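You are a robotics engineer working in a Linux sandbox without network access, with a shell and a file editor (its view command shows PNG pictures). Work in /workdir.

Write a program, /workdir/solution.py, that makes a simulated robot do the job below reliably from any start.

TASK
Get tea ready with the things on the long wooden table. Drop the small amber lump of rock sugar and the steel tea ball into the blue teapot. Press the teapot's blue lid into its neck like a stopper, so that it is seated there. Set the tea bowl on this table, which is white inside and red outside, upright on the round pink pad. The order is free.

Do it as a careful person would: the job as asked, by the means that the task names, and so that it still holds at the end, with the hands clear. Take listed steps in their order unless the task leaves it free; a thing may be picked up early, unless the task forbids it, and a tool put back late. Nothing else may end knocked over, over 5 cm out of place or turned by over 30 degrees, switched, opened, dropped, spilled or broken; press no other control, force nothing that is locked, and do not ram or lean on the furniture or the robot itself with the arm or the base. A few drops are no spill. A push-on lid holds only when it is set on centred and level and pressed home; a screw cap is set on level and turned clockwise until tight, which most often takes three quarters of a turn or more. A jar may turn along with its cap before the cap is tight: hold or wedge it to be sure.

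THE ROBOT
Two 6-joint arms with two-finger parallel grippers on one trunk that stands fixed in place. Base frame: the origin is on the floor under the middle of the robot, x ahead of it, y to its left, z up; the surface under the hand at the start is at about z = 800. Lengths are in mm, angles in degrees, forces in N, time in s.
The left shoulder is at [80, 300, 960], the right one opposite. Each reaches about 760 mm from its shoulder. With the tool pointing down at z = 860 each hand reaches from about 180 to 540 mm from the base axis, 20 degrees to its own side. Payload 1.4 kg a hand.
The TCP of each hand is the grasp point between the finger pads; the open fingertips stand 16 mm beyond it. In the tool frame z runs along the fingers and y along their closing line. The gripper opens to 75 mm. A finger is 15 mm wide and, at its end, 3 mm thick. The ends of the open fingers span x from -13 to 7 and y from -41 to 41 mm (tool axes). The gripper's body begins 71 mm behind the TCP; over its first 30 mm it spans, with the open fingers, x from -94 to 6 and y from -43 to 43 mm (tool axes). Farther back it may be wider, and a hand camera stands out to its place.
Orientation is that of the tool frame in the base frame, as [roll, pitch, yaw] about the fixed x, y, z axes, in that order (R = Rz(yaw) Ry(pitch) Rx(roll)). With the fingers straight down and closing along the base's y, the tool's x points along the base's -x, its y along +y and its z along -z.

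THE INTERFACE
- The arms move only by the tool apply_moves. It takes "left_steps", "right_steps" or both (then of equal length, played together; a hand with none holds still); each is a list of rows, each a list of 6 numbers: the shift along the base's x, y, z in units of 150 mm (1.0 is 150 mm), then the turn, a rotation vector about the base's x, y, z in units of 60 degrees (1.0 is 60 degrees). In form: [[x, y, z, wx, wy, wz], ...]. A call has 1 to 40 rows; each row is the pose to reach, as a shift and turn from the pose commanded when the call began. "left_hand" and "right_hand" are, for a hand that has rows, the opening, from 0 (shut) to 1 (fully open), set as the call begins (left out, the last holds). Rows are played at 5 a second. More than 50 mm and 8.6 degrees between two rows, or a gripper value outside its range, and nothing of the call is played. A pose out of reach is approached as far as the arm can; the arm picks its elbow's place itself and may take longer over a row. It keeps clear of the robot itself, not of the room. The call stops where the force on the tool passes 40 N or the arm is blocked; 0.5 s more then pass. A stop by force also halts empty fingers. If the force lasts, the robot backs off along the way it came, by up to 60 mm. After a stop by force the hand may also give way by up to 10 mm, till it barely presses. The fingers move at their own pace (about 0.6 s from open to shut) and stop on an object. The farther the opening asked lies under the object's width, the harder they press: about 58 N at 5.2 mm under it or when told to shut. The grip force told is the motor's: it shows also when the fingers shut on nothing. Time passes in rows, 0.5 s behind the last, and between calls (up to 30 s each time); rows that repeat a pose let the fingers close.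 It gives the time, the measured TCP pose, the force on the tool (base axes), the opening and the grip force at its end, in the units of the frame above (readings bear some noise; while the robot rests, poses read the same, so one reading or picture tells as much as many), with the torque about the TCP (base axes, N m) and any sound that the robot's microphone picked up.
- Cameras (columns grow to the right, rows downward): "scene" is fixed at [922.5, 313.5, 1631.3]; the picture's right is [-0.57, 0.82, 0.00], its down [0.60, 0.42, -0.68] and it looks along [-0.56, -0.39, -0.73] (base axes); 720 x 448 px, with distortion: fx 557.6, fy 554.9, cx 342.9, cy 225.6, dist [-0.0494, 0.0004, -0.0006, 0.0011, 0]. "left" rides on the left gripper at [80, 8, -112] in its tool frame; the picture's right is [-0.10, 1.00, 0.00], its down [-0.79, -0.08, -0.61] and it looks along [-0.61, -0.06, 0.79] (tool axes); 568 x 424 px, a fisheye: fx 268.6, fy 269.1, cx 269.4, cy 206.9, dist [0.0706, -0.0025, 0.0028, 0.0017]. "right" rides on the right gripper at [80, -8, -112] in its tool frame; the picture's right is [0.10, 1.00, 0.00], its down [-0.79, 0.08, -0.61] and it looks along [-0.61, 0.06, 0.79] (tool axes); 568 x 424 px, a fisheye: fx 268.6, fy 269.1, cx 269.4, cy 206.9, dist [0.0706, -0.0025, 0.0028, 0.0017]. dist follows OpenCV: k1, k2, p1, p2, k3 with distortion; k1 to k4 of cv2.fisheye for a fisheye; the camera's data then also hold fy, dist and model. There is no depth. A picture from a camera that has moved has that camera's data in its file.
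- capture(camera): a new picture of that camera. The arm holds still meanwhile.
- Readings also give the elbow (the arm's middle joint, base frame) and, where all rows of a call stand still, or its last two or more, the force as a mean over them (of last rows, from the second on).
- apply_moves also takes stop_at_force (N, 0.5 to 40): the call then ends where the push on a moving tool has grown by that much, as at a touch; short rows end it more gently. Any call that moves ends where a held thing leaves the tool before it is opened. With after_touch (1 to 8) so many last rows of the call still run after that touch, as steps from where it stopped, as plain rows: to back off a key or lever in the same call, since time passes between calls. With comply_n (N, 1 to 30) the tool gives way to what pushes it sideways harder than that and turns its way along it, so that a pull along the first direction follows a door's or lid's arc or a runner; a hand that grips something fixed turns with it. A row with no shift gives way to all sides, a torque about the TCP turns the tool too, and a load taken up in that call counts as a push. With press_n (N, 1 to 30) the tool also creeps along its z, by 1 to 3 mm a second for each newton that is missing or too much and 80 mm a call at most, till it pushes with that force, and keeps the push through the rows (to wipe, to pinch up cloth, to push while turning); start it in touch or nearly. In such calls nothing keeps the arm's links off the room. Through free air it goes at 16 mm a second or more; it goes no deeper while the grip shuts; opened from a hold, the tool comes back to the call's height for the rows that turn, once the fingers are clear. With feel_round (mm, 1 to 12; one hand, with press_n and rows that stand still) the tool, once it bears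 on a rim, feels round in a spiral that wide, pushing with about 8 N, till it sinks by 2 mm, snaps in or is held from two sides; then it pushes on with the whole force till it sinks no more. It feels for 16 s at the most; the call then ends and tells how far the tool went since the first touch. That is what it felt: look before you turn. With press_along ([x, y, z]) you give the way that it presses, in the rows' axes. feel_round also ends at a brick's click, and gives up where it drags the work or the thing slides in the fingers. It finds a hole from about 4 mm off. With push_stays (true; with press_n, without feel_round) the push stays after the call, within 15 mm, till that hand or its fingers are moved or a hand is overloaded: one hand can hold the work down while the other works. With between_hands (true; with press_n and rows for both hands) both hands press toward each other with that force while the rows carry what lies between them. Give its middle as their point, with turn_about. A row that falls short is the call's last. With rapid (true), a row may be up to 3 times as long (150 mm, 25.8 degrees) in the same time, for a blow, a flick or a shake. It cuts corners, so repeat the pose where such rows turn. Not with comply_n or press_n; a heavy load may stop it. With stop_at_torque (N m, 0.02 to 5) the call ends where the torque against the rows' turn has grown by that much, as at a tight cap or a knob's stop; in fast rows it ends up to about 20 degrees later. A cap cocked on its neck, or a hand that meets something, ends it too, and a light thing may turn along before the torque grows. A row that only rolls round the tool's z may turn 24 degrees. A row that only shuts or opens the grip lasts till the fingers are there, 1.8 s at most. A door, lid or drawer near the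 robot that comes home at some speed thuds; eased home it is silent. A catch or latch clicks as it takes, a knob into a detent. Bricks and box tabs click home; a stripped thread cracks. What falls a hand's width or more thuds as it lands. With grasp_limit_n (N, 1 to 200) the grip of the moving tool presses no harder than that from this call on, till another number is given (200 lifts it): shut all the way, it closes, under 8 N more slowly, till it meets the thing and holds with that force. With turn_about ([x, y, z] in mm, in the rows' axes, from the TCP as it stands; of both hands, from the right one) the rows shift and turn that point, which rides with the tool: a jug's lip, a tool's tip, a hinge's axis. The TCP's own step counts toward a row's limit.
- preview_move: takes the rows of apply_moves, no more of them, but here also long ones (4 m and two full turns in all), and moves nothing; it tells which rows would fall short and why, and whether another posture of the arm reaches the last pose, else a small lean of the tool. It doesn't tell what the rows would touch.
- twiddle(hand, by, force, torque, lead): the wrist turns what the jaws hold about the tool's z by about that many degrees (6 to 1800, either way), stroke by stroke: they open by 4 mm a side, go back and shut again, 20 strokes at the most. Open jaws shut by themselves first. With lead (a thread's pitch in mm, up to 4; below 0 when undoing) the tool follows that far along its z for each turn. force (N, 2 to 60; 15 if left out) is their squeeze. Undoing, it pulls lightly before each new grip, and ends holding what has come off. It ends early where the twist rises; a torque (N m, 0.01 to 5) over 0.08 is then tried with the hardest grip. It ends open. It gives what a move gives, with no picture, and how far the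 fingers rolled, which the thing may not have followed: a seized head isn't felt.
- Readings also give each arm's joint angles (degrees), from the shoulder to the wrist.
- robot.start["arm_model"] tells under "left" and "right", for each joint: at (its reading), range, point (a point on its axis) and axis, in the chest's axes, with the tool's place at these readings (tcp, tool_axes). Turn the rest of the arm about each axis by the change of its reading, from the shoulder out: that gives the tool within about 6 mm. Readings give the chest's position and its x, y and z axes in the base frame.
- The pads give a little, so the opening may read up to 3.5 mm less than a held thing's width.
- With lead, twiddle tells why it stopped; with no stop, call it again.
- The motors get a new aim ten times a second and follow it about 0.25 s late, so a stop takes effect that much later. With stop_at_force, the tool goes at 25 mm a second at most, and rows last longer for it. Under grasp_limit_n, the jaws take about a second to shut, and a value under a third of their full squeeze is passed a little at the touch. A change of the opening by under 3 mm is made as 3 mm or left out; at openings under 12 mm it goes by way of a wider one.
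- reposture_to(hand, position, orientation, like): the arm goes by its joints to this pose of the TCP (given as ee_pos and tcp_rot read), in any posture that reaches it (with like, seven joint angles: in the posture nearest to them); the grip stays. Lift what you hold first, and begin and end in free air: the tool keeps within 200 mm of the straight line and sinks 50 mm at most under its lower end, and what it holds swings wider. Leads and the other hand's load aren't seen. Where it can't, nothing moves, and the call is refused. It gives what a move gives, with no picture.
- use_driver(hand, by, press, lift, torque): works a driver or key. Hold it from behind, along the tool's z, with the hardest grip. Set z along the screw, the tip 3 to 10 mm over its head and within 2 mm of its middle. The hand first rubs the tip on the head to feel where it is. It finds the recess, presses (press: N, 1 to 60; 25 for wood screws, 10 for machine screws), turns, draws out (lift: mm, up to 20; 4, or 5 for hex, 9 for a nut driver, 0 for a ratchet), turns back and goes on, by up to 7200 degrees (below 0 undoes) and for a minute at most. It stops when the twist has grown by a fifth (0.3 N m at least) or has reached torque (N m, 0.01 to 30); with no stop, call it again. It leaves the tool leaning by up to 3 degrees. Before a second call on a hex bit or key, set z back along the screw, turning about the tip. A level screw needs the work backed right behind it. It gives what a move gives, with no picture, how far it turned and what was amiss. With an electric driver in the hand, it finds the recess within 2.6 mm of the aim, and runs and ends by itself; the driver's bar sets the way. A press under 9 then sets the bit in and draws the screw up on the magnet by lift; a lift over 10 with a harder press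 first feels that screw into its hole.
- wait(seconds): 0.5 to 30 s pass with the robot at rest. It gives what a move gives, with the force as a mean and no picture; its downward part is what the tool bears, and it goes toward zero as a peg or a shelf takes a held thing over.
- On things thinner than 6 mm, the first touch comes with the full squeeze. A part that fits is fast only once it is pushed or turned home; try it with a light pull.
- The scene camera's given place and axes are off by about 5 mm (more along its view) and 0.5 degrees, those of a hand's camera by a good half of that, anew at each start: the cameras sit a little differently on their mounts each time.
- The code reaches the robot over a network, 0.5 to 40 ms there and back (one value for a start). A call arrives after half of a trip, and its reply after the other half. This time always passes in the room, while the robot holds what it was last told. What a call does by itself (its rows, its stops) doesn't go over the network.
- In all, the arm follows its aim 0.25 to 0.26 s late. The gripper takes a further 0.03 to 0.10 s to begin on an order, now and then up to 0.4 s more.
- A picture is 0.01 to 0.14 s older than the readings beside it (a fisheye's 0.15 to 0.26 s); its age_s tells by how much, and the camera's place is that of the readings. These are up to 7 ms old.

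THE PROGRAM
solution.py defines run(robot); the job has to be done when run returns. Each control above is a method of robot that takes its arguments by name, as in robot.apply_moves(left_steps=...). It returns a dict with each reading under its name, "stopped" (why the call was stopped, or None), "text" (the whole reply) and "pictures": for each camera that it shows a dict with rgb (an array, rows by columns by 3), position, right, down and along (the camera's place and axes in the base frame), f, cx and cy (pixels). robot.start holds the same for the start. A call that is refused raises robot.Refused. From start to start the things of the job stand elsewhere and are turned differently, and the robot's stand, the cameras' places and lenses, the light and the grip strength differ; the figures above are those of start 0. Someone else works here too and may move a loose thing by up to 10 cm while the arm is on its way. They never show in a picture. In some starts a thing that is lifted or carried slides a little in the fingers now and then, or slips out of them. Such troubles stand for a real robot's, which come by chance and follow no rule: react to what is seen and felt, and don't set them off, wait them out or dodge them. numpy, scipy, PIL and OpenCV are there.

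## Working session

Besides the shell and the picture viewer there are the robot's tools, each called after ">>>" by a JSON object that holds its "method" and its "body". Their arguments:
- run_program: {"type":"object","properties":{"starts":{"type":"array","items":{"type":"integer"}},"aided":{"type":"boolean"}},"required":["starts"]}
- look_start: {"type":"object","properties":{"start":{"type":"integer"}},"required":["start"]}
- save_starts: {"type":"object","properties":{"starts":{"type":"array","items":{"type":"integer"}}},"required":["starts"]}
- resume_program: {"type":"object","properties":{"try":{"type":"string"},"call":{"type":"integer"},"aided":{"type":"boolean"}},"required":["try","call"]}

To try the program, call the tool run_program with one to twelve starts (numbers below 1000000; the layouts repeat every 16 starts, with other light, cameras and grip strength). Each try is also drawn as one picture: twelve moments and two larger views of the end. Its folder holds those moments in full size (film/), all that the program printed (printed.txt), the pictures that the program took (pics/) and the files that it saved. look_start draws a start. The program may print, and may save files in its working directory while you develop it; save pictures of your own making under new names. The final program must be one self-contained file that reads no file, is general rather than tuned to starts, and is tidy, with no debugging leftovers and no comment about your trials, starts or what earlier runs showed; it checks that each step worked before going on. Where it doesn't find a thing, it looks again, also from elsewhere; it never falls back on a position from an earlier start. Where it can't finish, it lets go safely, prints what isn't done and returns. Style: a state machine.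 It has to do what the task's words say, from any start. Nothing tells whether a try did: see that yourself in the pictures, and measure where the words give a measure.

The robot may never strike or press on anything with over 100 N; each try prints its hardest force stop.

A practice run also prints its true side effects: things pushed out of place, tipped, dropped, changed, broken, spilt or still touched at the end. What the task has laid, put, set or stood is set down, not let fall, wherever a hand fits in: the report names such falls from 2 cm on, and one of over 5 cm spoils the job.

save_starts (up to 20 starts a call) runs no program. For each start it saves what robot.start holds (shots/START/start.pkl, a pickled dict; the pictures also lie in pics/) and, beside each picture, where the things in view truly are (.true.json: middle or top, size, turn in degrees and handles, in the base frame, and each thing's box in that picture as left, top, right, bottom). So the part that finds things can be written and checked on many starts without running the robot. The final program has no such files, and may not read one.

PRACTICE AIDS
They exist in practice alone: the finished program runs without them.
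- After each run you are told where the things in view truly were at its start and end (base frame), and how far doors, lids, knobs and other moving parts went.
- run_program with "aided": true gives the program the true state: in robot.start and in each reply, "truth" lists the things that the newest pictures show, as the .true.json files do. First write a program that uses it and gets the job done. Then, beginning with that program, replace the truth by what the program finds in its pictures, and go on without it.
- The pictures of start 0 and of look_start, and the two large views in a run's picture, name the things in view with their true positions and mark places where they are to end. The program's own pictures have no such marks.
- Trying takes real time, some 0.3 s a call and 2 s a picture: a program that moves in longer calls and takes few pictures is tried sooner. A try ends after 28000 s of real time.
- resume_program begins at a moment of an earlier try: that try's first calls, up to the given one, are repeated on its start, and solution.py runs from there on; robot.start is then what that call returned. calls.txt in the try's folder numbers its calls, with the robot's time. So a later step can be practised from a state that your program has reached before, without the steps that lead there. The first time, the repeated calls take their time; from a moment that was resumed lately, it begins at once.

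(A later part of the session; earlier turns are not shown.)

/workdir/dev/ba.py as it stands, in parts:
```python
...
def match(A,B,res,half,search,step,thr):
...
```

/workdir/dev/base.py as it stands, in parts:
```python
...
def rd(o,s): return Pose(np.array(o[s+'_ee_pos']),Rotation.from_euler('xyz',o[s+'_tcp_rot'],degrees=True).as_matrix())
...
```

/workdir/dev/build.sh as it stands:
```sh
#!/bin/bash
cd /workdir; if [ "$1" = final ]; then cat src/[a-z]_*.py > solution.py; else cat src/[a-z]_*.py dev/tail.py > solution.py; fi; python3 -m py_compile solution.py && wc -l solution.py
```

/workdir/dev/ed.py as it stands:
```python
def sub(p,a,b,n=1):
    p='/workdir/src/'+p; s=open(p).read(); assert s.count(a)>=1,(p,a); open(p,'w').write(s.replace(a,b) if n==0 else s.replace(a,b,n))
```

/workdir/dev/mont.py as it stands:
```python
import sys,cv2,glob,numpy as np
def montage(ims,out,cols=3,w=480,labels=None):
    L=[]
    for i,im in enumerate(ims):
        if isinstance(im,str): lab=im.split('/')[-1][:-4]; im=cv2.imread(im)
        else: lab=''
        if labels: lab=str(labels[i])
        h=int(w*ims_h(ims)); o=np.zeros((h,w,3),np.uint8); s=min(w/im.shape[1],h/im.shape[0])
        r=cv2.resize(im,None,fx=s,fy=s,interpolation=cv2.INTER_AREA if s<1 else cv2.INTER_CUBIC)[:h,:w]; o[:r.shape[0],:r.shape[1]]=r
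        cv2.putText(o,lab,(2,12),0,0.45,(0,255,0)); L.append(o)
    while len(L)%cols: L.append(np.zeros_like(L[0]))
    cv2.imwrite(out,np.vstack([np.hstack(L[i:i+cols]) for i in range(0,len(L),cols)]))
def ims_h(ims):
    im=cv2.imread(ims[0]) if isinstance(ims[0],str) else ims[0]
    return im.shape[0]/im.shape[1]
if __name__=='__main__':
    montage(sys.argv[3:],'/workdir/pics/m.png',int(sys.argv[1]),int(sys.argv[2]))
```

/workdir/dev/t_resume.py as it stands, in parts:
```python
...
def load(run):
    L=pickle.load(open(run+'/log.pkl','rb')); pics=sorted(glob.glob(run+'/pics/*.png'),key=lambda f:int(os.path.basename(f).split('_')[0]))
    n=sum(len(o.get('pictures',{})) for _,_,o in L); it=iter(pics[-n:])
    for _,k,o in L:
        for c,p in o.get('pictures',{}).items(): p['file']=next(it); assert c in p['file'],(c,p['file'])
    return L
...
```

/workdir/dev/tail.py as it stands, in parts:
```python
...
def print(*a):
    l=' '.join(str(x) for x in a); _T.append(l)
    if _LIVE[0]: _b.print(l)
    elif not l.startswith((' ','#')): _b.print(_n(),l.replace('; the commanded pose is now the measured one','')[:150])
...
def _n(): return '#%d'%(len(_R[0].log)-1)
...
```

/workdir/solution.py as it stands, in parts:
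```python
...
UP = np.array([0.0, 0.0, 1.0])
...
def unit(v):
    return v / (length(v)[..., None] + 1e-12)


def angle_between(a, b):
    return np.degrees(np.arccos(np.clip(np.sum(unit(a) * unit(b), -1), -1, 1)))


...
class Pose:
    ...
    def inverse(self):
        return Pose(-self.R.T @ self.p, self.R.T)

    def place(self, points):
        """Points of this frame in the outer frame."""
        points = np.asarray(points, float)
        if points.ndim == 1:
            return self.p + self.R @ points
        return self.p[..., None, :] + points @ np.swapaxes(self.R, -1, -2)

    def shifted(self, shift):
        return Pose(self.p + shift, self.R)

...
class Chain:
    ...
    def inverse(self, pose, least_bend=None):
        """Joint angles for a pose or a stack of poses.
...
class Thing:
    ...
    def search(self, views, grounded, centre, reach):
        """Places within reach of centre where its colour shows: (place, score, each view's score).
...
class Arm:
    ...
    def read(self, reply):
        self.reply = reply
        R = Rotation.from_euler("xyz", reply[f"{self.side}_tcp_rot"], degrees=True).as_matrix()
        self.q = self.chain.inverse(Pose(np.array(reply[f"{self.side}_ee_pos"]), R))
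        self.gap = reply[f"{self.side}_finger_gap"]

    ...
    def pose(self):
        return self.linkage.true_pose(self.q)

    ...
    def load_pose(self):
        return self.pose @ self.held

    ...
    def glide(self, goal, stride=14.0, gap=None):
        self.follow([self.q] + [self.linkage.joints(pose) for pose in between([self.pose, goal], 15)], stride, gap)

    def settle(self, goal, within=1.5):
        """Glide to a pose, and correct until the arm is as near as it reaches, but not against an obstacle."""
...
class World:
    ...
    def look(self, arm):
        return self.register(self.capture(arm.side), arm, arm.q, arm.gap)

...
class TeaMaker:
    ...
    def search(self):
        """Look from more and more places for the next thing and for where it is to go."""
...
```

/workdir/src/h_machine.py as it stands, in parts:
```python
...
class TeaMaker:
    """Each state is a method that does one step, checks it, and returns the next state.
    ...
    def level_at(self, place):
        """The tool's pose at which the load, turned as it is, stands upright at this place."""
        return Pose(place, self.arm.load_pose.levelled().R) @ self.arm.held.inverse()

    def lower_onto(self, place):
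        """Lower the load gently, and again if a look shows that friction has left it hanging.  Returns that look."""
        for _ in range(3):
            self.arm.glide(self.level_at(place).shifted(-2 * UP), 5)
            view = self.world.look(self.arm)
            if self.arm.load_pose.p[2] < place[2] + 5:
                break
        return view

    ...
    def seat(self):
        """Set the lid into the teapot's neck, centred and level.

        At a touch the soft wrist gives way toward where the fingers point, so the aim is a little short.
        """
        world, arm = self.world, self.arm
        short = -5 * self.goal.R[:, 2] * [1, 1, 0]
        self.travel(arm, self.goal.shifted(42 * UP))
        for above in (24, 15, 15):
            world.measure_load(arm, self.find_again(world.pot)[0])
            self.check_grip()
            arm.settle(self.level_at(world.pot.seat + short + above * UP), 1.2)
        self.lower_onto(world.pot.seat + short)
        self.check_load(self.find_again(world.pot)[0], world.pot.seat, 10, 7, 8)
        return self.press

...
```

View /workdir/pics/m.png

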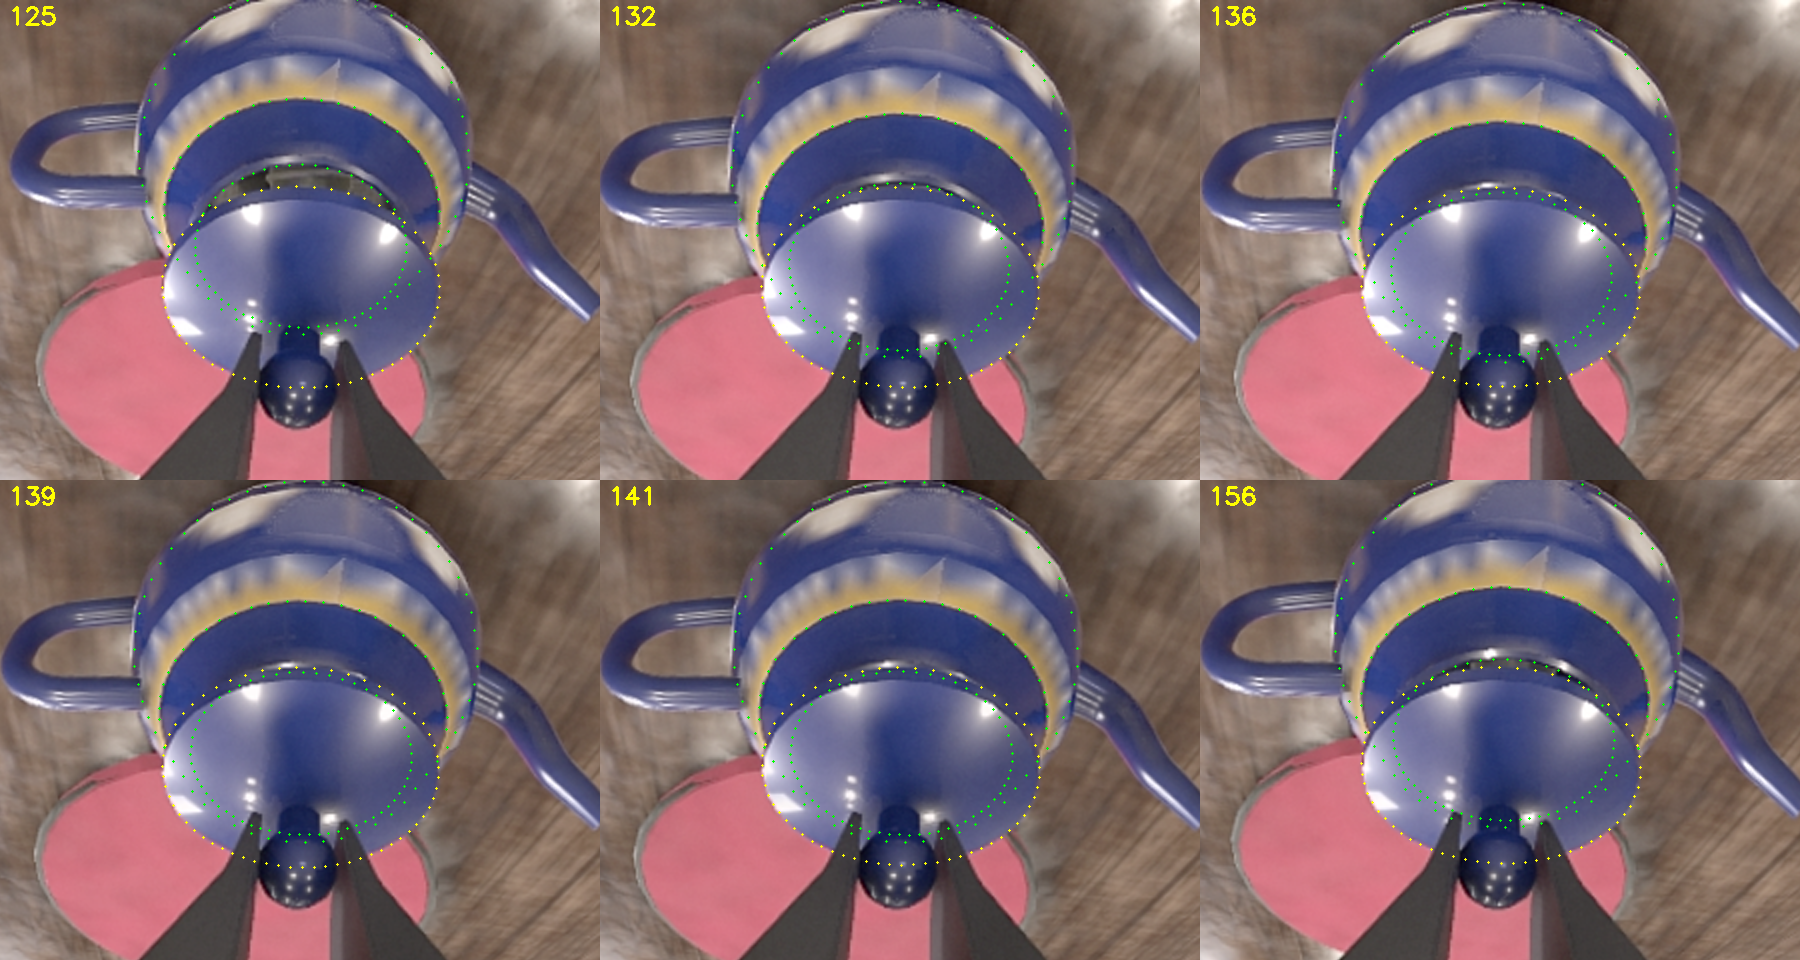

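```bash
cd /workdir; cat > /tmp/k2.py <<'E'
exec(open('/workdir/dev/base.py').read())
import re
rows=[]
f=lambda l,pat: np.array(re.search(pat,l).group(1).split(),float)
for tr in sorted(glob.glob('/workdir/runs/0[3-9]*/trace.txt')):
    run=tr[:-10]; T=open(tr).read().split('\n')
    if 'short = -5' not in open(run+'/solution.py').read(): continue
    L=pickle.load(open(run+'/log.pkl','rb'))
    st=[(int(re.match(r'#(\d+)',l).group(1)),l.split()[2],j) for j,l in enumerate(T) if re.match(r'#\d+ STATE',l)]
    for (a,s,j),(b,s2,j2),(c,s3,j3) in zip(st,st[1:],st[2:]):
        if s!='seat': continue
        loads=[l for l in T[j:j2] if ' load ' in l]; pots=[l for l in T[j:j2] if 'locate teapot' in l and 'True' in l]
        if len(loads)<4 or len(pots)<4: continue
        n3,n4=[int(re.search(r'#(\d+)',l).group(1)) for l in loads[2:4]]
        mv=[(i,L[i][1],L[i][2]) for i in range(n3+1,n4) if L[i][0]=='apply_moves']
        side='left' if 'left_steps' in mv[0][1] else 'right'
        prev=[L[i][2] for i in range(a,n3) if L[i][0]=='apply_moves'][-1]
        P0=rd(prev,side); out=unit(P0.R[:,2]*[1,1,0]); B=np.array([out,np.cross(UP,out),UP])
        rel=[B@(f(l,r'at \[([^\]]*)\]')-f(p,r'True \[([^\]]*)\]')-[0,0,104]) for l,p in zip(loads,pots)]
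        tcp=P0.inverse().place(P0.p-44*UP)
        steps=[rel[2]+B@(rd(o,side).place(tcp)-P0.place(tcp)) for i,k,o in mv]
        low=[q for q,(i,k,o) in enumerate(mv) if np.array(k[side+'_steps'])[-1][2]*150<-9.5 and len(k[side+'_steps'])>=5]
        after=[B@(f(l,r'at \[([^\]]*)\]')-f(pots[-1],r'True \[([^\]]*)\]')-[0,0,104]) for l in T[j2:j3] if ' load ' in l]
        q0=low[0] if low else len(mv)-1
        lean=angle_between(P0.R[:,2],-UP)
        pre=steps[q0-1] if q0 else rel[2]
        rows.append((lean,pre,rel[3],after[0] if after and s2=='press' else np.full(3,np.nan),len(mv)-q0))
        print(run[14:].ljust(14),side[0],'lean %2.0f'%lean,'pre',pre.round(1),'glides',[x.round().astype(int).tolist() for x in steps[q0:]],'seen',rel[3].round(1),s2) if len(mv)-q0>1 or s2!='press' else 0
A=np.array([np.r_[r[0],r[1],r[2],r[3],r[4]] for r in rows]); print(len(A))
for lo,hi in ((0,17),(17,24),(24,33),(33,50)):
    m=(A[:,0]>=lo)&(A[:,0]<hi); print(lo,hi,m.sum(),'pre',A[m,1:4].mean(0),A[m,1:4].std(0),'seen',A[m,4:7].mean(0),A[m,4:7].std(0),'pressed',np.nanmean(A[m,7:10],0),np.nanstd(A[m,7:10],0),'multi',(A[m,10]>1).sum())
E
python3 /tmp/k2.py
```

```text
038_start2002  r lean 19 pre [-0.9 -0.  14.6] glides [[-2, 0, 10], [-2, 0, 9], [-1, 0, 9]] seen [-1.9 -0.  10.5] recover
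039_start2008  l lean 25 pre [-2.6  0.2 15. ] glides [[-1, 0, 10], [-1, -1, 9], [1, 0, -2]] seen [ 3.6 -1.7  0.8] press
048_start6     l lean 14 pre [-0.   0.3 15.5] glides [[1, 0, 3]] seen [-12.8   1.4  10.2] recover
049_start4003  r lean 23 pre [-1.3  0.5 15.4] glides [[1, 0, 7], [5, -1, 3]] seen [-0.9  0.   5.9] press
052_start4009  r lean 25 pre [-2.6 -0.5 13.8] glides [[-3, 0, 13], [-3, 0, 12], [0, 0, 1]] seen [ 0.5 -0.4  1.2] press
052_start4012  l lean 17 pre [-2.5  0.6 14.6] glides [[-1, 0, 9], [2, 0, 7], [3, -2, 4]] seen [-0.   0.2  5.4] press
056_start5011  r lean 25 pre [-3.   0.4 14.3] glides [[-1, 0, 10], [-1, 0, 9], [2, 0, -2]] seen [ 4.7 -0.3 -0.5] press
85
0 17 15 pre [-1.01 -0.01 14.65] [0.47 0.43 0.87] seen [ 0.42 -0.15  2.38] [3.67 1.11 2.32] pressed [ 0.87 -0.28  1.04] [3.8  1.29 2.03] multi 0
17 24 26 pre [-1.59  0.18 14.86] [0.55 0.57 0.64] seen [1.83 0.17 2.36] [1.27 0.76 2.01] pressed [2.98 0.03 0.97] [2.   0.83 0.79] multi 3
24 33 28 pre [-2.31  0.14 14.9 ] [0.5  0.43 0.68] seen [1.81 0.13 2.1 ] [1.8  0.82 1.14] pressed [2.93 0.04 1.62] [1.73 0.93 1.04] multi 3
33 50 16 pre [-3.07  0.05 14.68] [0.36 0.41 1.04] seen [0.32 0.05 2.45] [1.44 1.04 0.78] pressed [ 0.27 -0.35  3.01] [2.2  0.83 2.02] multi 0
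```

```bash
cd /workdir; python3 - <<'E'
exec(open('/workdir/dev/ed.py').read())
sub('h_machine.py','''    def lower_onto(self, place):
        """Lower the load gently, and again if a look shows that friction has left it hanging.  Returns that look."""
        for _ in range(3):
            self.arm.glide(self.level_at(place).shifted(-2 * UP), 5)
''','''    def lower_onto(self, place, aside=0.0):
        """Lower the load gently, and again, going from one side to the other, while a look shows that it hangs."""
        for side in (1, 0, -1):
            self.arm.glide(self.level_at(place + side * aside).shifted(-2 * UP), 5)
''')
sub('h_machine.py','''        self.lower_onto(world.pot.seat + short)
''','''        self.lower_onto(world.pot.seat, short)
''')
E
awk 'length>120' src/*.py; cat > dev/x_rim.py <<'E'
_lower=TeaMaker.lower_onto; _cnt=[0]
def _low(self,place,aside=0.0):
    if self.thing is self.world.lid and not _cnt[0]:
        _cnt[0]=1; place=place+BIAS*unit(self.arm.pose.R[:,2]*[1,1,0]); print('FORCED',BIAS)
        self.arm.settle(self.level_at(place+aside+15*UP),1.0)
        g=self.arm.glide
        def gl(*a,**k):
            g(*a,**k); print('  ',_n(),'glide ->',self.arm.load_pose.p-self.world.pot.seat,self.arm.reply[self.arm.side+'_ft_force'])
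        self.arm.glide=gl
        try: return _lower(self,place,aside)
        finally: del self.arm.glide
    return _lower(self,place,aside)
TeaMaker.lower_onto=_low
E
dev/build.sh; (echo "BIAS=-1.7"; cat dev/x_rim.py) >> solution.py
```

```text
1907 solution.py
```

>>> {"method": "run_program", "body": {"starts": [5026,5028,4012,2002,5021,4009], "aided": true}}

```text
start 5026: the program ran to its end; ended at 309 s after 177 calls; force stops 0; side effects: none; picture: runs/064_start5026/film.png
truly, at the start (base frame, mm): rock sugar lump middle [438.0, 73.0, 808.0], turned 68.0 degrees; teapot middle [466.0, -118.0, 858.0], turned -96.0 degrees; filled tea ball middle [292.0, 78.0, 832.0], turned 172.0 degrees; teapot lid middle [571.0, -446.0, 827.0], turned -96.0 degrees; tea bowl middle [318.0, -95.0, 827.0], turned 86.0 degrees; quilted pot pad middle [740.0, -215.0, 807.0]
truly, at the end (base frame, mm): teapot middle [466.0, -118.0, 858.0], turned -96.0 degrees; teapot lid middle [469.0, -114.0, 931.0], turned -81.0 degrees; tea bowl middle [730.0, -218.0, 842.0], turned 35.0 degrees; quilted pot pad middle [740.0, -215.0, 807.0]
#69 Setback: the right arm has stopped: stopped in row 5 (right hand): the held thing left the tool
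#99 Setback: the right arm has stopped: stopped in row 5 (right hand): the held thing left the tool
#135 FORCED -1.7
#177 END calls 178 cpu 54 MB 344

start 5028: the program ran to its end; ended at 255 s after 148 calls; force stops 0; side effects: none; picture: runs/064_start5028/film.png
truly, at the start (base frame, mm): rock sugar lump middle [656.0, 36.0, 808.0], turned 118.0 degrees; teapot middle [520.0, -254.0, 858.0], turned 90.0 degrees; filled tea ball middle [424.0, -67.0, 832.0], turned 21.0 degrees; teapot lid middle [416.0, -463.0, 827.0], turned -119.0 degrees; tea bowl middle [390.0, -258.0, 827.0], turned 90.0 degrees; quilted pot pad middle [790.0, -265.0, 807.0]
truly, at the end (base frame, mm): rock sugar lump middle [491.0, -266.0, 815.0], turned 21.0 degrees; teapot middle [520.0, -254.0, 858.0], turned 90.0 degrees; teapot lid middle [520.0, -258.0, 931.0], turned -89.0 degrees; tea bowl middle [753.0, -262.0, 842.0], turned 112.0 degrees; quilted pot pad middle [790.0, -265.0, 807.0]
#108 FORCED -1.7
#148 END calls 149 cpu 38 MB 359

start 4012: the program ran to its end; ended at 230 s after 135 calls; force stops 0; side effects: none; picture: runs/064_start4012/film.png
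truly, at the start (base frame, mm): rock sugar lump middle [529.0, 464.0, 808.0], turned 42.0 degrees; teapot middle [520.0, 187.0, 858.0], turned 90.0 degrees; filled tea ball middle [496.0, 347.0, 832.0], turned -109.0 degrees; teapot lid middle [415.0, 12.0, 827.0], turned 178.0 degrees; tea bowl middle [390.0, 183.0, 827.0], turned 90.0 degrees; quilted pot pad middle [790.0, 235.0, 807.0]
truly, at the end (base frame, mm): teapot middle [520.0, 186.0, 858.0], turned 90.0 degrees; teapot lid middle [523.0, 182.0, 931.0], turned -152.0 degrees; tea bowl middle [751.0, 237.0, 842.0], turned 91.0 degrees; quilted pot pad middle [790.0, 235.0, 807.0]
#93 FORCED -1.7
#135 END calls 136 cpu 35 MB 338

start 2002: the program ran to its end; ended at 238 s after 134 calls; force stops 0; side effects: none; picture: runs/064_start2002/film.png
truly, at the start (base frame, mm): rock sugar lump middle [438.0, 73.0, 808.0], turned 68.0 degrees; teapot middle [466.0, -118.0, 858.0], turned -96.0 degrees; filled tea ball middle [292.0, 78.0, 832.0], turned 172.0 degrees; teapot lid middle [571.0, -446.0, 827.0], turned -96.0 degrees; tea bowl middle [318.0, -95.0, 827.0], turned 86.0 degrees; quilted pot pad middle [740.0, -215.0, 807.0]
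truly, at the end (base frame, mm): rock sugar lump middle [455.0, -144.0, 815.0], turned 18.0 degrees; teapot middle [466.0, -117.0, 858.0], turned -96.0 degrees; teapot lid middle [464.0, -113.0, 931.0], turned -57.0 degrees; tea bowl middle [726.0, -216.0, 842.0], turned 33.0 degrees; quilted pot pad middle [740.0, -215.0, 807.0]
#17 Setback: the tea ball has moved
#87 FORCED -1.7
#134 END calls 135 cpu 37 MB 333

start 5021: the program ran to its end; ended at 266 s after 160 calls; force stops 0; side effects: none; picture: runs/064_start5021/film.png
truly, at the start (base frame, mm): rock sugar lump middle [508.0, 69.0, 808.0], turned -145.0 degrees; teapot middle [482.0, -121.0, 858.0], turned 87.0 degrees; filled tea ball middle [350.0, -33.0, 832.0], turned 117.0 degrees; teapot lid middle [517.0, -410.0, 827.0], turned 29.0 degrees; tea bowl middle [318.0, -164.0, 827.0], turned -78.0 degrees; quilted pot pad middle [740.0, -115.0, 807.0]
truly, at the end (base frame, mm): rock sugar lump middle [451.0, -126.0, 814.0], turned 64.0 degrees; teapot middle [482.0, -121.0, 858.0], turned 87.0 degrees; teapot lid middle [480.0, -126.0, 931.0], turned 64.0 degrees; tea bowl middle [723.0, -109.0, 842.0], turned -83.0 degrees; quilted pot pad middle [740.0, -115.0, 807.0]
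#100 FORCED -1.7
#110 Setback: the lid does not sit right
#112 Setback: something holds the right hand back
#160 END calls 161 cpu 41 MB 352

start 4009: the program ran to its end; ended at 305 s after 170 calls; force stops 0; side effects: none; picture: runs/064_start4009/film.png
truly, at the start (base frame, mm): rock sugar lump middle [476.0, 378.0, 808.0], turned 57.0 degrees; teapot middle [420.0, 69.0, 858.0], turned 90.0 degrees; filled tea ball middle [276.0, 220.0, 832.0], turned -25.0 degrees; teapot lid middle [490.0, -155.0, 827.0], turned 136.0 degrees; tea bowl middle [280.0, 99.0, 827.0], turned 89.0 degrees; quilted pot pad middle [690.0, 135.0, 807.0]
truly, at the end (base frame, mm): teapot middle [416.0, 26.0, 858.0], turned 95.0 degrees; teapot lid middle [418.0, 24.0, 931.0], turned 146.0 degrees; tea bowl middle [676.0, 142.0, 842.0], turned 160.0 degrees; quilted pot pad middle [690.0, 135.0, 807.0]
#17 Setback: the tea ball has moved
#37 Setback: the tea ball has moved
#123 FORCED -1.7
#170 END calls 171 cpu 42 MB 336
```

```bash
cd /workdir; for r in runs/064*; do echo == $r; sed -n '/FORCED/,/STATE choose/p' $r/trace.txt | grep -v "stage\|!!" | cut -c1-130 | head -24; done; sed -n '/STATE fetch lid/,/FORCED/p' runs/064_start5026/trace.txt | grep -v "look" | cut -c1-170
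```

```text
== runs/064_start2002
FORCED -1.7
   #93 glide -> [-1.6 -0.1  1.7] [5.2, 2.8, 1.8]
   #95 locate teapot 1 True [ 468.2 -111.5  800.1]  [ 0.  -0.2 -0.1] (K 0.56 1.0) (0.40 0.34 0.6 @519,-91)
   #95 load None [-1.7  0.3  0.8  0.3  3.  -0.1] at [ 468.3 -110.4  905.7] tilt 2.5 fits 0.54 0.54 0.23 0.24 0.15
#95 STATE press lid
   #97 exert [  3.1   1.5 -38. ] felt [-2.5 -0.8 31.4] moved [ 0.4 -0.6 -0.7  0.5 -0.3 -0.1]
   #99 exert [  3.1   1.5 -38. ] felt [-0.1 -1.  33. ] moved [-1.2  1.5 -0.  -0.   0.   0.1]
   #100 load None [-0.9 -0.2  1.   0.1 -1.2 -0.1] at [ 469.5 -110.   904.6] tilt 0.9 fits 0.56 0.54 0.33 0.20 0.12
   #101 grip right 48 -> 48.0 0.1 [ 464.1 -112.9  950.4] lean 22
   #103 covered True
#103 STATE choose lid
== runs/064_start4009
FORCED -1.7
   #129 glide -> [-4.  -1.9 12.8] [4.1, 4.5, 5.0]
   #131 glide -> [-3.4 -2.3 11.4] [-4.1, -3.4, 3.2]
   #133 glide -> [1.6 0.9 0.6] [-3.9, -3.9, 3.6]
   #135 locate teapot 1 True [425.7  16.2 800.6]  [ 0.  -0.1 -0.2] (K 0.50 1.0) (0.37 0.47 1.0)
   #135 load None [-2.4  0.2  0.4  0.   2.2 -0.1] at [428.5  19.6 905.9] tilt 1.6 fits 0.65 0.71 0.31 0.23 0.21
#135 STATE press lid
   #137 exert [  2.5   2.2 -38. ] felt [-2.  -1.7 30.4] moved [ 0.   0.3  1.  -0.3  0.3  0.2]
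   #139 exert [  2.5   2.2 -38. ] felt [-2.  -1.7 30.4] moved [-0.1 -0.2  0.1  0.2 -0.2  0. ]
   #140 load None [-0.3 -0.1  0.1 -0.3 -0.5  0. ] at [428.8  19.7 906. ] tilt 1.3 fits 0.59 0.59 0.57 0.22 0.26
   #141 grip right 48 -> 48.1 0.0 [425.5  16.5 953.8] lean 20
   #143 covered True
#143 STATE choose lid
== runs/064_start4012
FORCED -1.7
   #95 glide -> [-3.7  1.4 11.1] [4.2, -1.3, 4.1]
   #97 glide -> [-3.4  1.4 11.4] [-4.7, 1.1, 4.0]
   #99 glide -> [ 2.7 -0.9  0.8] [-5.9, 1.0, 3.5]
   #100 look 594 [-1.8  3.   0.  -0.4 -0.3 -0.2]
   #101 locate teapot 1 True [521.8 183.4 800.8]  [-0.5  1.   0.4] (K 0.55 1.0) (0.51 0.50 1.0) (0.44 0.30 0.5 @571,173)
   #101 load None [-3.  -0.4  1.1  0.8  1.2 -0.3] at [527.1 182.1 906. ] tilt 1.1 fits 0.62 0.31 0.20 0.29 0.13
#101 STATE press lid
   #103 exert [  3.3  -0.6 -38. ] felt [-2.6  0.5 30.4] moved [-0.2  0.1  1.1 -0.1  0.3  0. ]
   #105 exert [  3.3  -0.6 -38. ] felt [-2.6  0.5 30.4] moved [-0.1  0.3 -0.6  0.2 -0.   0.1]
   #106 load None [ 0.5 -0.  -1.   0.1  0.6  0. ] at [525.8 182.  906.7] tilt 1.8 fits 0.65 0.67 0.26 0.23 0.30
   #107 grip left 48 -> 47.8 0.0 [520.7 183.7 950.7] lean 20
   #109 covered True
#109 STATE choose lid
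== runs/064_start5021
FORCED -1.7
   #104 glide -> [-3.1 -1.2 11.5] [5.1, 1.8, 6.1]
   #106 glide -> [-2.6 -1.3 10.6] [-3.1, -0.6, 4.8]
   #108 glide -> [-0.5  0.4  9.4] [-6.3, -2.9, 6.0]
   #110 locate teapot 1 True [ 483.3 -131.1  800.3]  [ 0.   0.1 -0. ] (K 0.55 1.0) (0.45 0.52 1.0)
   #110 load None [ 1.2 -0.1 -0.4 -0.7  1.9  0.3] at [ 482.  -132.1  914.1] tilt 1.1 fits 0.66 0.52 0.28 0.28 0.24
Setback: the lid does not sit right
#110 STATE recover lid
Setback: something holds the right hand back
#112 STATE recover lid
   #113 settled [-0.5 -1.6 -3.  -0.2  0.5  0.1]
#113 STATE carry lid
   #115 load None [ 0.6 -0.2 -0.5  0.7  0.7 -0.2] at [ 482.1 -131.5  953.4] tilt 2.8 fits 0.82 0.76 0.32 0.27 0.24
#115 STATE seat lid
   #117 locate teapot 1 True [ 483.4 -131.1  800.6]  [0.1 0.  0.3] (K 0.61 1.3) (0.46 0.60 1.3) (0.45 0.47 0.5 @520,-112)
   #117 load None [ 0.1  0.  -0.3 -0.1 -0.   0.1] at [ 482.8 -132.1  945. ] tilt 0.3 fits 0.78 0.78 0.23 0.33 0.28
   #119 locate teapot 1 True [ 483.4 -131.1  800.2]  [ 0.1 -0.  -0.4] (K 0.62 1.0) (0.56 0.29 0.5 @524,-112)
   #119 load None [ 0.4  0.  -0.6  0.2  0.6 -0.1] at [ 480.9 -132.4  928.9] tilt 0.7 fits 0.80 0.84 0.36 0.44 0.23
   #121 locate teapot 1 True [ 483.3 -131.2  800.4]  [-0.1 -0.   0.2] (K 0.49 0.9) (0.56 0.37 0.5 @530,-115)
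   #121 load None [ 0.1 -0.  -0.3 -0.2  0.3 -0. ] at [ 482.  -131.9  919.6] tilt 0.5 fits 0.76 0.76 0.31 0.25 0.28
   #124 locate teapot 1 True [ 483.2 -131.2  800.5]  [-0.1 -0.   0.2] (K 0.53 0.9) (0.52 0.51 0.9) (0.45 0.39 0.5 @534,-114)
   #124 load None [-0.9  0.2 -0.3  0.2  3.9 -0.1] at [ 483.7 -130.7  907.3] tilt 3.1 fits 0.42 0.52 0.17 0.21 0.20
#124 STATE press lid
   #126 exert [  3.4   1.3 -38. ] felt [ 0.3 -0.1 32.6] moved [-0.5 -0.2 -1.2  0.2 -0.5  0. ]
== runs/064_start5026
FORCED -1.7
   #136 glide -> [-1.9 -0.6  9.1] [4.1, 2.3, 4.0]
   #138 glide -> [2.8 1.3 5.8] [0.2, 0.1, 4.5]
   #140 glide -> [4.6 2.7 2.1] [-4.7, -0.6, 0.7]
   #142 locate teapot 1 True [ 468.5 -109.4  799.4]  [ 0.4  0.3 -1.2] (K 0.56 1.0) (0.45 0.37 0.5 @514,-90)
   #142 load None [ 3.2  0.2 -2.  -0.7  4.5  0.1] at [ 469.7 -108.4  907.3] tilt 3.0 fits 0.67 0.73 0.29 0.29 0.05
#142 STATE press lid
   #144 exert [  3.    1.5 -38. ] felt [-2.4 -1.2 30.4] moved [-1.   0.1 -3.7 -0.2  1.1  0.4]
   #146 exert [  3.    1.5 -38. ] felt [-2.4 -1.2 30.4] moved [ 0.3 -0.4 -0.2 -0.2 -0.1  0. ]
   #147 load None [-5.8 -0.4  1.   0.6 -3.1 -0.2] at [ 473.3 -107.7  903.9] tilt 1.1 fits 0.58 0.20 0.60 0.25 0.19
   #148 grip right 48 -> 48.0 0.0 [ 469.1 -111.   949.6] lean 20
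   #150 covered True
#150 STATE choose lid
== runs/064_start5028
FORCED -1.7
   #112 glide -> [-0.4 -0.2  1.7] [2.6, 1.0, 0.6]
   #114 locate teapot 1 True [ 518.7 -259.1  801. ]  [-0.2 -0.2  0.5] (K 0.44 1.0) (0.38 0.43 1.0)
   #114 load None [-1.2 -0.   0.3 -0.1  3.4  0.1] at [ 519.7 -258.7  906. ] tilt 2.8 fits 0.50 0.48 0.15 0.26 0.07
#114 STATE press lid
   #116 exert [  3.2   0.4 -38. ] felt [-2.6 -0.3 30.4] moved [ 0.6  0.1 -1.3 -0.1  0.2  0.1]
   #118 exert [  3.2   0.4 -38. ] felt [-2.6 -0.3 30.4] moved [ 0.1 -0.1 -0.3  0.  -0.2 -0. ]
   #119 load None [-1.3 -0.2  0.3  0.5 -1.9 -0.2] at [ 521.7 -258.8  904.6] tilt 0.9 fits 0.51 0.45 0.20 0.28 0.19
   #120 grip right 48 -> 48.0 0.0 [ 515.8 -260.1  951.2] lean 20
   #122 covered True
#122 STATE choose lid
#61 STATE fetch lid
   #63 locate lid 1 True [ 575.7 -440.6  800.1]  [-0.6  1.8 -1.4] (K 0.60 1.0) (0.75 0.65 1.0)
   #65 locate lid 1 True [ 573.5 -439.8  801.3]  [-2.2  0.8  1.2] (K 0.58 1.0) (0.71 0.55 1.0)
   #67 locate lid 1 True [ 573.9 -439.7  800. ]  [ 0.4  0.1 -1.3] (K 0.49 0.8) (0.68 0.55 0.8)
   #68 grip right 0 -> 20.2 55.7 [ 572.1 -439.3  847.7] lean 22
  #69 !! stopped in row 5 (right hand): the held thing left the tool; the commanded pose is now the measured one []
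Setback: the right arm has stopped: stopped in row 5 (right hand): the held thing left the tool; the commanded pose is now the measured one
#69 STATE recover lid
   #70 grip right 30 -> 30.1 0.1 [ 572.7 -440.   875.7] lean 22
#71 STATE choose lid
#73 STATE search lid
   #84 covered False
   #84 locate lid 5 True [ 570.9 -437.8  801.2]   (0.86 0.63 3.0) (0.67 0.67 3.0) (0.57 0.71 3.1)
#84 STATE fetch lid
   #86 locate lid 1 True [ 570.8 -438.   801. ]  [-0.1 -0.1 -0.3] (K 0.62 1.0) (0.75 0.68 1.0)
   #87 settled [-1.3 -0.8 -2.8 -0.   0.7  0.4]
   #88 locate lid 1 True [ 569.7 -437.9  801.3]  [-1.1  0.1  0.3] (K 0.57 1.0) (0.72 0.57 1.0)
   #93 locate lid 1 True [ 570.9 -437.1  799.5]  [ 1.2  0.8 -1.7] (K 0.54 0.9) (0.68 0.35 0.8)
   #98 grip right 0 -> 20.5 55.5 [ 565.9 -437.2  846.6] lean 22
  #99 !! stopped in row 5 (right hand): the held thing left the tool; the commanded pose is now the measured one []
Setback: the right arm has stopped: stopped in row 5 (right hand): the held thing left the tool; the commanded pose is now the measured one
#99 STATE recover lid
   #100 grip right 30 -> 30.1 0.1 [ 565.3 -436.6  878.3] lean 22
#101 STATE choose lid
#103 STATE search lid
   #114 covered False
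   #114 locate lid 5 True [ 574.2 -439.6  800.9]   (0.86 0.71 3.8) (0.59 0.69 3.0)
#114 STATE fetch lid
   #116 locate lid 1 True [ 574.2 -438.9  800.7]  [-0.1  0.7 -0.2] (K 0.70 1.0) (0.79 0.63 1.0)
   #117 settled [ 1.1 -1.9  2.3 -0.3 -0.4 -0.4]
   #118 locate lid 1 True [ 573.1 -438.6  801.6]  [-1.1  0.4  0.9] (K 0.65 1.0) (0.76 0.65 1.0)
   #121 locate lid 1 True [ 573.4 -438.6  800.4]  [ 0.3 -0.  -1.2] (K 0.56 0.9) (0.73 0.48 0.9)
   #122 grip right 0 -> 20.2 54.9 [ 571.1 -439.3  846.8] lean 22
#123 STATE carry lid
   #125 load None [-1.9 -0.4  2.2  0.7 -3.1 -0.4] at [ 575.  -438.2  829.7] tilt 2.8 fits 0.80 0.77 0.82 0.28 0.11
#125 STATE seat lid
   #127 locate teapot 1 True [ 468.5 -109.6  799.7]  [0.1 0.1 0.2] (K 0.64 1.3) (0.59 0.58 0.5 @503,-89)
   #127 load None [ 1.3  0.4 -1.7 -0.2  1.5 -0.1] at [ 467.2 -112.1  943.2] tilt 2.1 fits 0.70 0.73 0.40 0.42 0.00
   #129 locate teapot 1 True [ 468.6 -109.3  799.3]  [ 0.   0.3 -0.4] (K 0.53 1.0) (0.55 0.32 0.5 @507,-88)
   #129 load None [-2.  -0.1  3.  -0.3 -2.4  0.2] at [ 469.9 -110.   925.2] tilt 2.3 fits 0.74 0.67 0.76 0.26 0.21
   #133 locate teapot 1 True [ 468.1 -109.8  800.6]  [-0.4 -0.5  1.3] (K 0.44 1.0) (0.54 0.42 0.4 @505,-89)
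   #133 load None [ 0.4  0.  -0.7  0.2  1.  -0. ] at [ 466.3 -110.2  918.2] tilt 1.0 fits 0.71 0.73 0.41 0.32 0.19
FORCED -1.7
```

```bash
cd /workdir; python3 - <<'E'
exec(open('/workdir/dev/ed.py').read())
sub('h_machine.py','''        """Lower the load gently, and again, going from one side to the other, while a look shows that it hangs."""
''','''        """Lower the load gently, and again, from one side to the other, while it hangs.  Returns the last view."""
''')
sub('h_machine.py','so the aim is a little short.','so the first aim is a little short.')
E
dev/build.sh final; md5sum solution.py; cp solution.py old/solution_065_final.py; diff solution.py old/solution_057_final.py; awk 'length>120' solution.py | wc -l; grep -c "pickle\|open(\|truth\|FORCED" solution.py
```

```text
1838 solution.py
fea5a833b59408b90904d480d498f3f2  solution.py
1325c1325
<         return best_turn(world, arm, upright(world.pot.seat), held.inverse(), thing.opening, (thing,), onward=45 * UP)
---
>         return best_turn(world, arm, upright(world.pot.seat), held.inverse(), thing.opening, (thing,))
1590,1594c1590,1593
<     def lower_onto(self, place, aside=0.0):
<         """Lower the load gently, and again, from one side to the other, while it hangs.  Returns the last view."""
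<         for side in (1, 0, -1):
<             self.arm.glide(self.level_at(place + side * aside).shifted(-2 * UP), 5)
<             view = self.world.look(self.arm)
---
>     def lower_onto(self, place):
>         """Lower the load gently, and again if the joints' friction has left it hanging."""
>         for _ in range(3):
>             self.arm.glide(self.level_at(place).shifted(-2 * UP), 5)
1597d1595
<         return view
1612,1613c1610,1613
<         self.arm.settle(self.level_at(place).shifted(15 * UP), 6)
<         self.check_load(self.lower_onto(place), place, 20, 6, 15)
---
>         arm = self.arm
>         arm.settle(self.level_at(place).shifted(15 * UP), 6)
>         self.lower_onto(place)
>         self.check_load(self.world.look(arm), place, 20, 6, 15)
1738c1738
<         At a touch the soft wrist gives way toward where the fingers point, so the first aim is a little short.
---
>         At a touch the soft wrist gives way toward where the fingers point, so the aim is a little short.
1747c1747
<         self.lower_onto(world.pot.seat, short)
---
>         self.lower_onto(world.pot.seat + short)
0
0
```

>>> {"method": "run_program", "body": {"starts": [5032,5033,5034,5035,5036,5037]}}

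```text
start 5032: the program ran to its end; ended at 247 s after 137 calls; force stops 0; side effects: none; picture: runs/065_start5032/film.png
truly, at the start (base frame, mm): rock sugar lump middle [559.0, 279.0, 808.0], turned -59.0 degrees; teapot middle [470.0, 75.0, 858.0], turned 90.0 degrees; filled tea ball middle [453.0, 267.0, 832.0], turned 100.0 degrees; teapot lid middle [446.0, -112.0, 827.0], turned 163.0 degrees; tea bowl middle [328.0, 91.0, 827.0], turned 100.0 degrees; quilted pot pad middle [740.0, 85.0, 807.0]
truly, at the end (base frame, mm): teapot middle [470.0, 74.0, 858.0], turned 90.0 degrees; teapot lid middle [473.0, 70.0, 931.0], turned 158.0 degrees; tea bowl middle [711.0, 92.0, 842.0], turned 121.0 degrees; quilted pot pad middle [740.0, 85.0, 807.0]
Setback: the tea bowl has moved

start 5033: the program ran to its end; ended at 221 s after 129 calls; force stops 0; side effects: none; picture: runs/065_start5033/film.png
truly, at the start (base frame, mm): rock sugar lump middle [476.0, 378.0, 808.0], turned 57.0 degrees; teapot middle [420.0, 69.0, 858.0], turned 90.0 degrees; filled tea ball middle [276.0, 220.0, 832.0], turned -25.0 degrees; teapot lid middle [490.0, -155.0, 827.0], turned 136.0 degrees; tea bowl middle [280.0, 99.0, 827.0], turned 89.0 degrees; quilted pot pad middle [690.0, 135.0, 807.0]
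truly, at the end (base frame, mm): teapot middle [420.0, 69.0, 858.0], turned 90.0 degrees; teapot lid middle [419.0, 64.0, 931.0], turned 161.0 degrees; tea bowl middle [668.0, 141.0, 842.0], turned 156.0 degrees; quilted pot pad middle [690.0, 135.0, 807.0]

start 5034: the program ran to its end; ended at 231 s after 134 calls; force stops 0; side effects: none; picture: runs/065_start5034/film.png
truly, at the start (base frame, mm): rock sugar lump middle [577.0, 429.0, 808.0], turned -85.0 degrees; teapot middle [436.0, 133.0, 858.0], turned 93.0 degrees; filled tea ball middle [435.0, 441.0, 832.0], turned -58.0 degrees; teapot lid middle [427.0, -192.0, 827.0], turned -131.0 degrees; tea bowl middle [272.0, 82.0, 827.0], turned -1.0 degrees; quilted pot pad middle [690.0, -15.0, 807.0]
truly, at the end (base frame, mm): teapot middle [436.0, 132.0, 858.0], turned 93.0 degrees; teapot lid middle [438.0, 128.0, 931.0], turned -101.0 degrees; tea bowl middle [682.0, -21.0, 842.0], turned -61.0 degrees; quilted pot pad middle [690.0, -15.0, 807.0]

start 5035: the program ran to its end; ended at 222 s after 122 calls; force stops 0; side effects: none; picture: runs/065_start5035/film.png
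truly, at the start (base frame, mm): rock sugar lump middle [411.0, 401.0, 808.0], turned 82.0 degrees; teapot middle [420.0, 95.0, 858.0], turned 90.0 degrees; filled tea ball middle [407.0, 293.0, 832.0], turned -11.0 degrees; teapot lid middle [455.0, -95.0, 827.0], turned 0.0 degrees; tea bowl middle [267.0, 78.0, 827.0], turned 80.0 degrees; quilted pot pad middle [690.0, -15.0, 807.0]
truly, at the end (base frame, mm): teapot middle [420.0, 94.0, 858.0], turned 90.0 degrees; teapot lid middle [423.0, 90.0, 931.0], turned 9.0 degrees; tea bowl middle [681.0, -21.0, 842.0], turned 21.0 degrees; quilted pot pad middle [690.0, -15.0, 807.0]

start 5036: the program ran to its end; ended at 215 s after 121 calls; force stops 0; side effects: none; picture: runs/065_start5036/film.png
truly, at the start (base frame, mm): rock sugar lump middle [529.0, 464.0, 808.0], turned 42.0 degrees; teapot middle [520.0, 187.0, 858.0], turned 90.0 degrees; filled tea ball middle [496.0, 347.0, 832.0], turned -109.0 degrees; teapot lid middle [415.0, 12.0, 827.0], turned 178.0 degrees; tea bowl middle [390.0, 183.0, 827.0], turned 90.0 degrees; quilted pot pad middle [790.0, 235.0, 807.0]
truly, at the end (base frame, mm): teapot middle [520.0, 186.0, 858.0], turned 90.0 degrees; teapot lid middle [522.0, 182.0, 931.0], turned -158.0 degrees; tea bowl middle [748.0, 239.0, 842.0], turned 87.0 degrees; quilted pot pad middle [790.0, 235.0, 807.0]

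start 5037: the program ran to its end; ended at 220 s after 122 calls; force stops 0; side effects: none; picture: runs/065_start5037/film.png
truly, at the start (base frame, mm): rock sugar lump middle [508.0, 69.0, 808.0], turned -145.0 degrees; teapot middle [482.0, -121.0, 858.0], turned 87.0 degrees; filled tea ball middle [350.0, -33.0, 832.0], turned 117.0 degrees; teapot lid middle [517.0, -410.0, 827.0], turned 29.0 degrees; tea bowl middle [318.0, -164.0, 827.0], turned -78.0 degrees; quilted pot pad middle [740.0, -115.0, 807.0]
truly, at the end (base frame, mm): rock sugar lump middle [465.0, -148.0, 814.0], turned -112.0 degrees; teapot middle [482.0, -121.0, 858.0], turned 87.0 degrees; teapot lid middle [484.0, -125.0, 931.0], turned 64.0 degrees; tea bowl middle [722.0, -112.0, 842.0], turned -90.0 degrees; quilted pot pad middle [740.0, -115.0, 807.0]
```

>>> {"method": "run_program", "body": {"starts": [5038,5039,5040,5041,5042,5043]}}

```text
start 5038: the program ran to its end; ended at 221 s after 135 calls; force stops 0; side effects: none; picture: runs/066_start5038/film.png
truly, at the start (base frame, mm): rock sugar lump middle [631.0, 336.0, 808.0], turned -141.0 degrees; teapot middle [481.0, 79.0, 858.0], turned -88.0 degrees; filled tea ball middle [330.0, 190.0, 832.0], turned -114.0 degrees; teapot lid middle [465.0, -172.0, 827.0], turned -143.0 degrees; tea bowl middle [315.0, 53.0, 827.0], turned -3.0 degrees; quilted pot pad middle [740.0, 85.0, 807.0]
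truly, at the end (base frame, mm): teapot middle [481.0, 80.0, 858.0], turned -88.0 degrees; teapot lid middle [481.0, 81.0, 931.0], turned -117.0 degrees; tea bowl middle [718.0, 80.0, 842.0], turned 14.0 degrees; quilted pot pad middle [740.0, 85.0, 807.0]

start 5039: the program ran to its end; ended at 226 s after 127 calls; force stops 0; side effects: none; picture: runs/066_start5039/film.png
truly, at the start (base frame, mm): rock sugar lump middle [358.0, 361.0, 808.0], turned -19.0 degrees; teapot middle [420.0, 122.0, 858.0], turned 90.0 degrees; filled tea ball middle [465.0, 361.0, 832.0], turned 49.0 degrees; teapot lid middle [442.0, -137.0, 827.0], turned -80.0 degrees; tea bowl middle [278.0, 140.0, 827.0], turned 179.0 degrees; quilted pot pad middle [690.0, 35.0, 807.0]
truly, at the end (base frame, mm): teapot middle [420.0, 122.0, 858.0], turned 90.0 degrees; teapot lid middle [423.0, 118.0, 931.0], turned -61.0 degrees; tea bowl middle [680.0, 36.0, 842.0], turned -126.0 degrees; quilted pot pad middle [690.0, 35.0, 807.0]
Setback: the tea ball has moved

start 5040: the program ran to its end; ended at 233 s after 128 calls; force stops 0; side effects: none; picture: runs/066_start5040/film.png
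truly, at the start (base frame, mm): rock sugar lump middle [497.0, 245.0, 808.0], turned -77.0 degrees; teapot middle [492.0, 55.0, 858.0], turned -89.0 degrees; filled tea ball middle [381.0, 189.0, 832.0], turned 103.0 degrees; teapot lid middle [406.0, -188.0, 827.0], turned 71.0 degrees; tea bowl middle [327.0, 73.0, 827.0], turned 141.0 degrees; quilted pot pad middle [740.0, -115.0, 807.0]
truly, at the end (base frame, mm): teapot middle [492.0, 55.0, 858.0], turned -89.0 degrees; teapot lid middle [494.0, 58.0, 931.0], turned 96.0 degrees; tea bowl middle [727.0, -110.0, 842.0], turned 83.0 degrees; quilted pot pad middle [740.0, -115.0, 807.0]
Setback: the tea ball has moved

start 5041: the program ran to its end; ended at 212 s after 127 calls; force stops 0; side effects: none; picture: runs/066_start5041/film.png
truly, at the start (base frame, mm): rock sugar lump middle [526.0, 119.0, 808.0], turned -22.0 degrees; teapot middle [470.0, -130.0, 858.0], turned 90.0 degrees; filled tea ball middle [427.0, 188.0, 832.0], turned 170.0 degrees; teapot lid middle [489.0, -327.0, 827.0], turned 50.0 degrees; tea bowl middle [337.0, -71.0, 827.0], turned -90.0 degrees; quilted pot pad middle [740.0, -115.0, 807.0]
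truly, at the end (base frame, mm): rock sugar lump middle [490.0, -32.0, 814.0], turned -3.0 degrees; teapot middle [482.0, -58.0, 858.0], turned 90.0 degrees; teapot lid middle [481.0, -63.0, 931.0], turned 80.0 degrees; tea bowl middle [720.0, -122.0, 842.0], turned -103.0 degrees; quilted pot pad middle [740.0, -115.0, 807.0]

start 5042: the program ran to its end; ended at 213 s after 125 calls; force stops 0; side effects: none; picture: runs/066_start5042/film.png
truly, at the start (base frame, mm): rock sugar lump middle [438.0, 73.0, 808.0], turned 68.0 degrees; teapot middle [466.0, -118.0, 858.0], turned -96.0 degrees; filled tea ball middle [292.0, 78.0, 832.0], turned 172.0 degrees; teapot lid middle [571.0, -446.0, 827.0], turned -96.0 degrees; tea bowl middle [318.0, -95.0, 827.0], turned 86.0 degrees; quilted pot pad middle [740.0, -215.0, 807.0]
truly, at the end (base frame, mm): rock sugar lump middle [492.0, -141.0, 818.0], turned 166.0 degrees; teapot middle [466.0, -117.0, 858.0], turned -96.0 degrees; teapot lid middle [464.0, -116.0, 931.0], turned -55.0 degrees; tea bowl middle [731.0, -212.0, 842.0], turned 36.0 degrees; quilted pot pad middle [740.0, -215.0, 807.0]

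start 5043: the program ran to its end; ended at 247 s after 150 calls; force stops 0; side effects: none; picture: runs/066_start5043/film.png
truly, at the start (base frame, mm): rock sugar lump middle [587.0, 213.0, 808.0], turned 61.0 degrees; teapot middle [446.0, 46.0, 858.0], turned 89.0 degrees; filled tea ball middle [477.0, 294.0, 832.0], turned -102.0 degrees; teapot lid middle [451.0, -220.0, 827.0], turned -122.0 degrees; tea bowl middle [290.0, 90.0, 827.0], turned 90.0 degrees; quilted pot pad middle [690.0, -15.0, 807.0]
truly, at the end (base frame, mm): rock sugar lump middle [417.0, 46.0, 816.0], turned -5.0 degrees; teapot middle [446.0, 46.0, 858.0], turned 89.0 degrees; filled tea ball middle [476.0, 21.0, 835.0], turned -139.0 degrees; teapot lid middle [448.0, 44.0, 931.0], turned -91.0 degrees; tea bowl middle [680.0, -20.0, 842.0], turned 39.0 degrees; quilted pot pad middle [690.0, -15.0, 807.0]
Setback: the tea ball has moved
```

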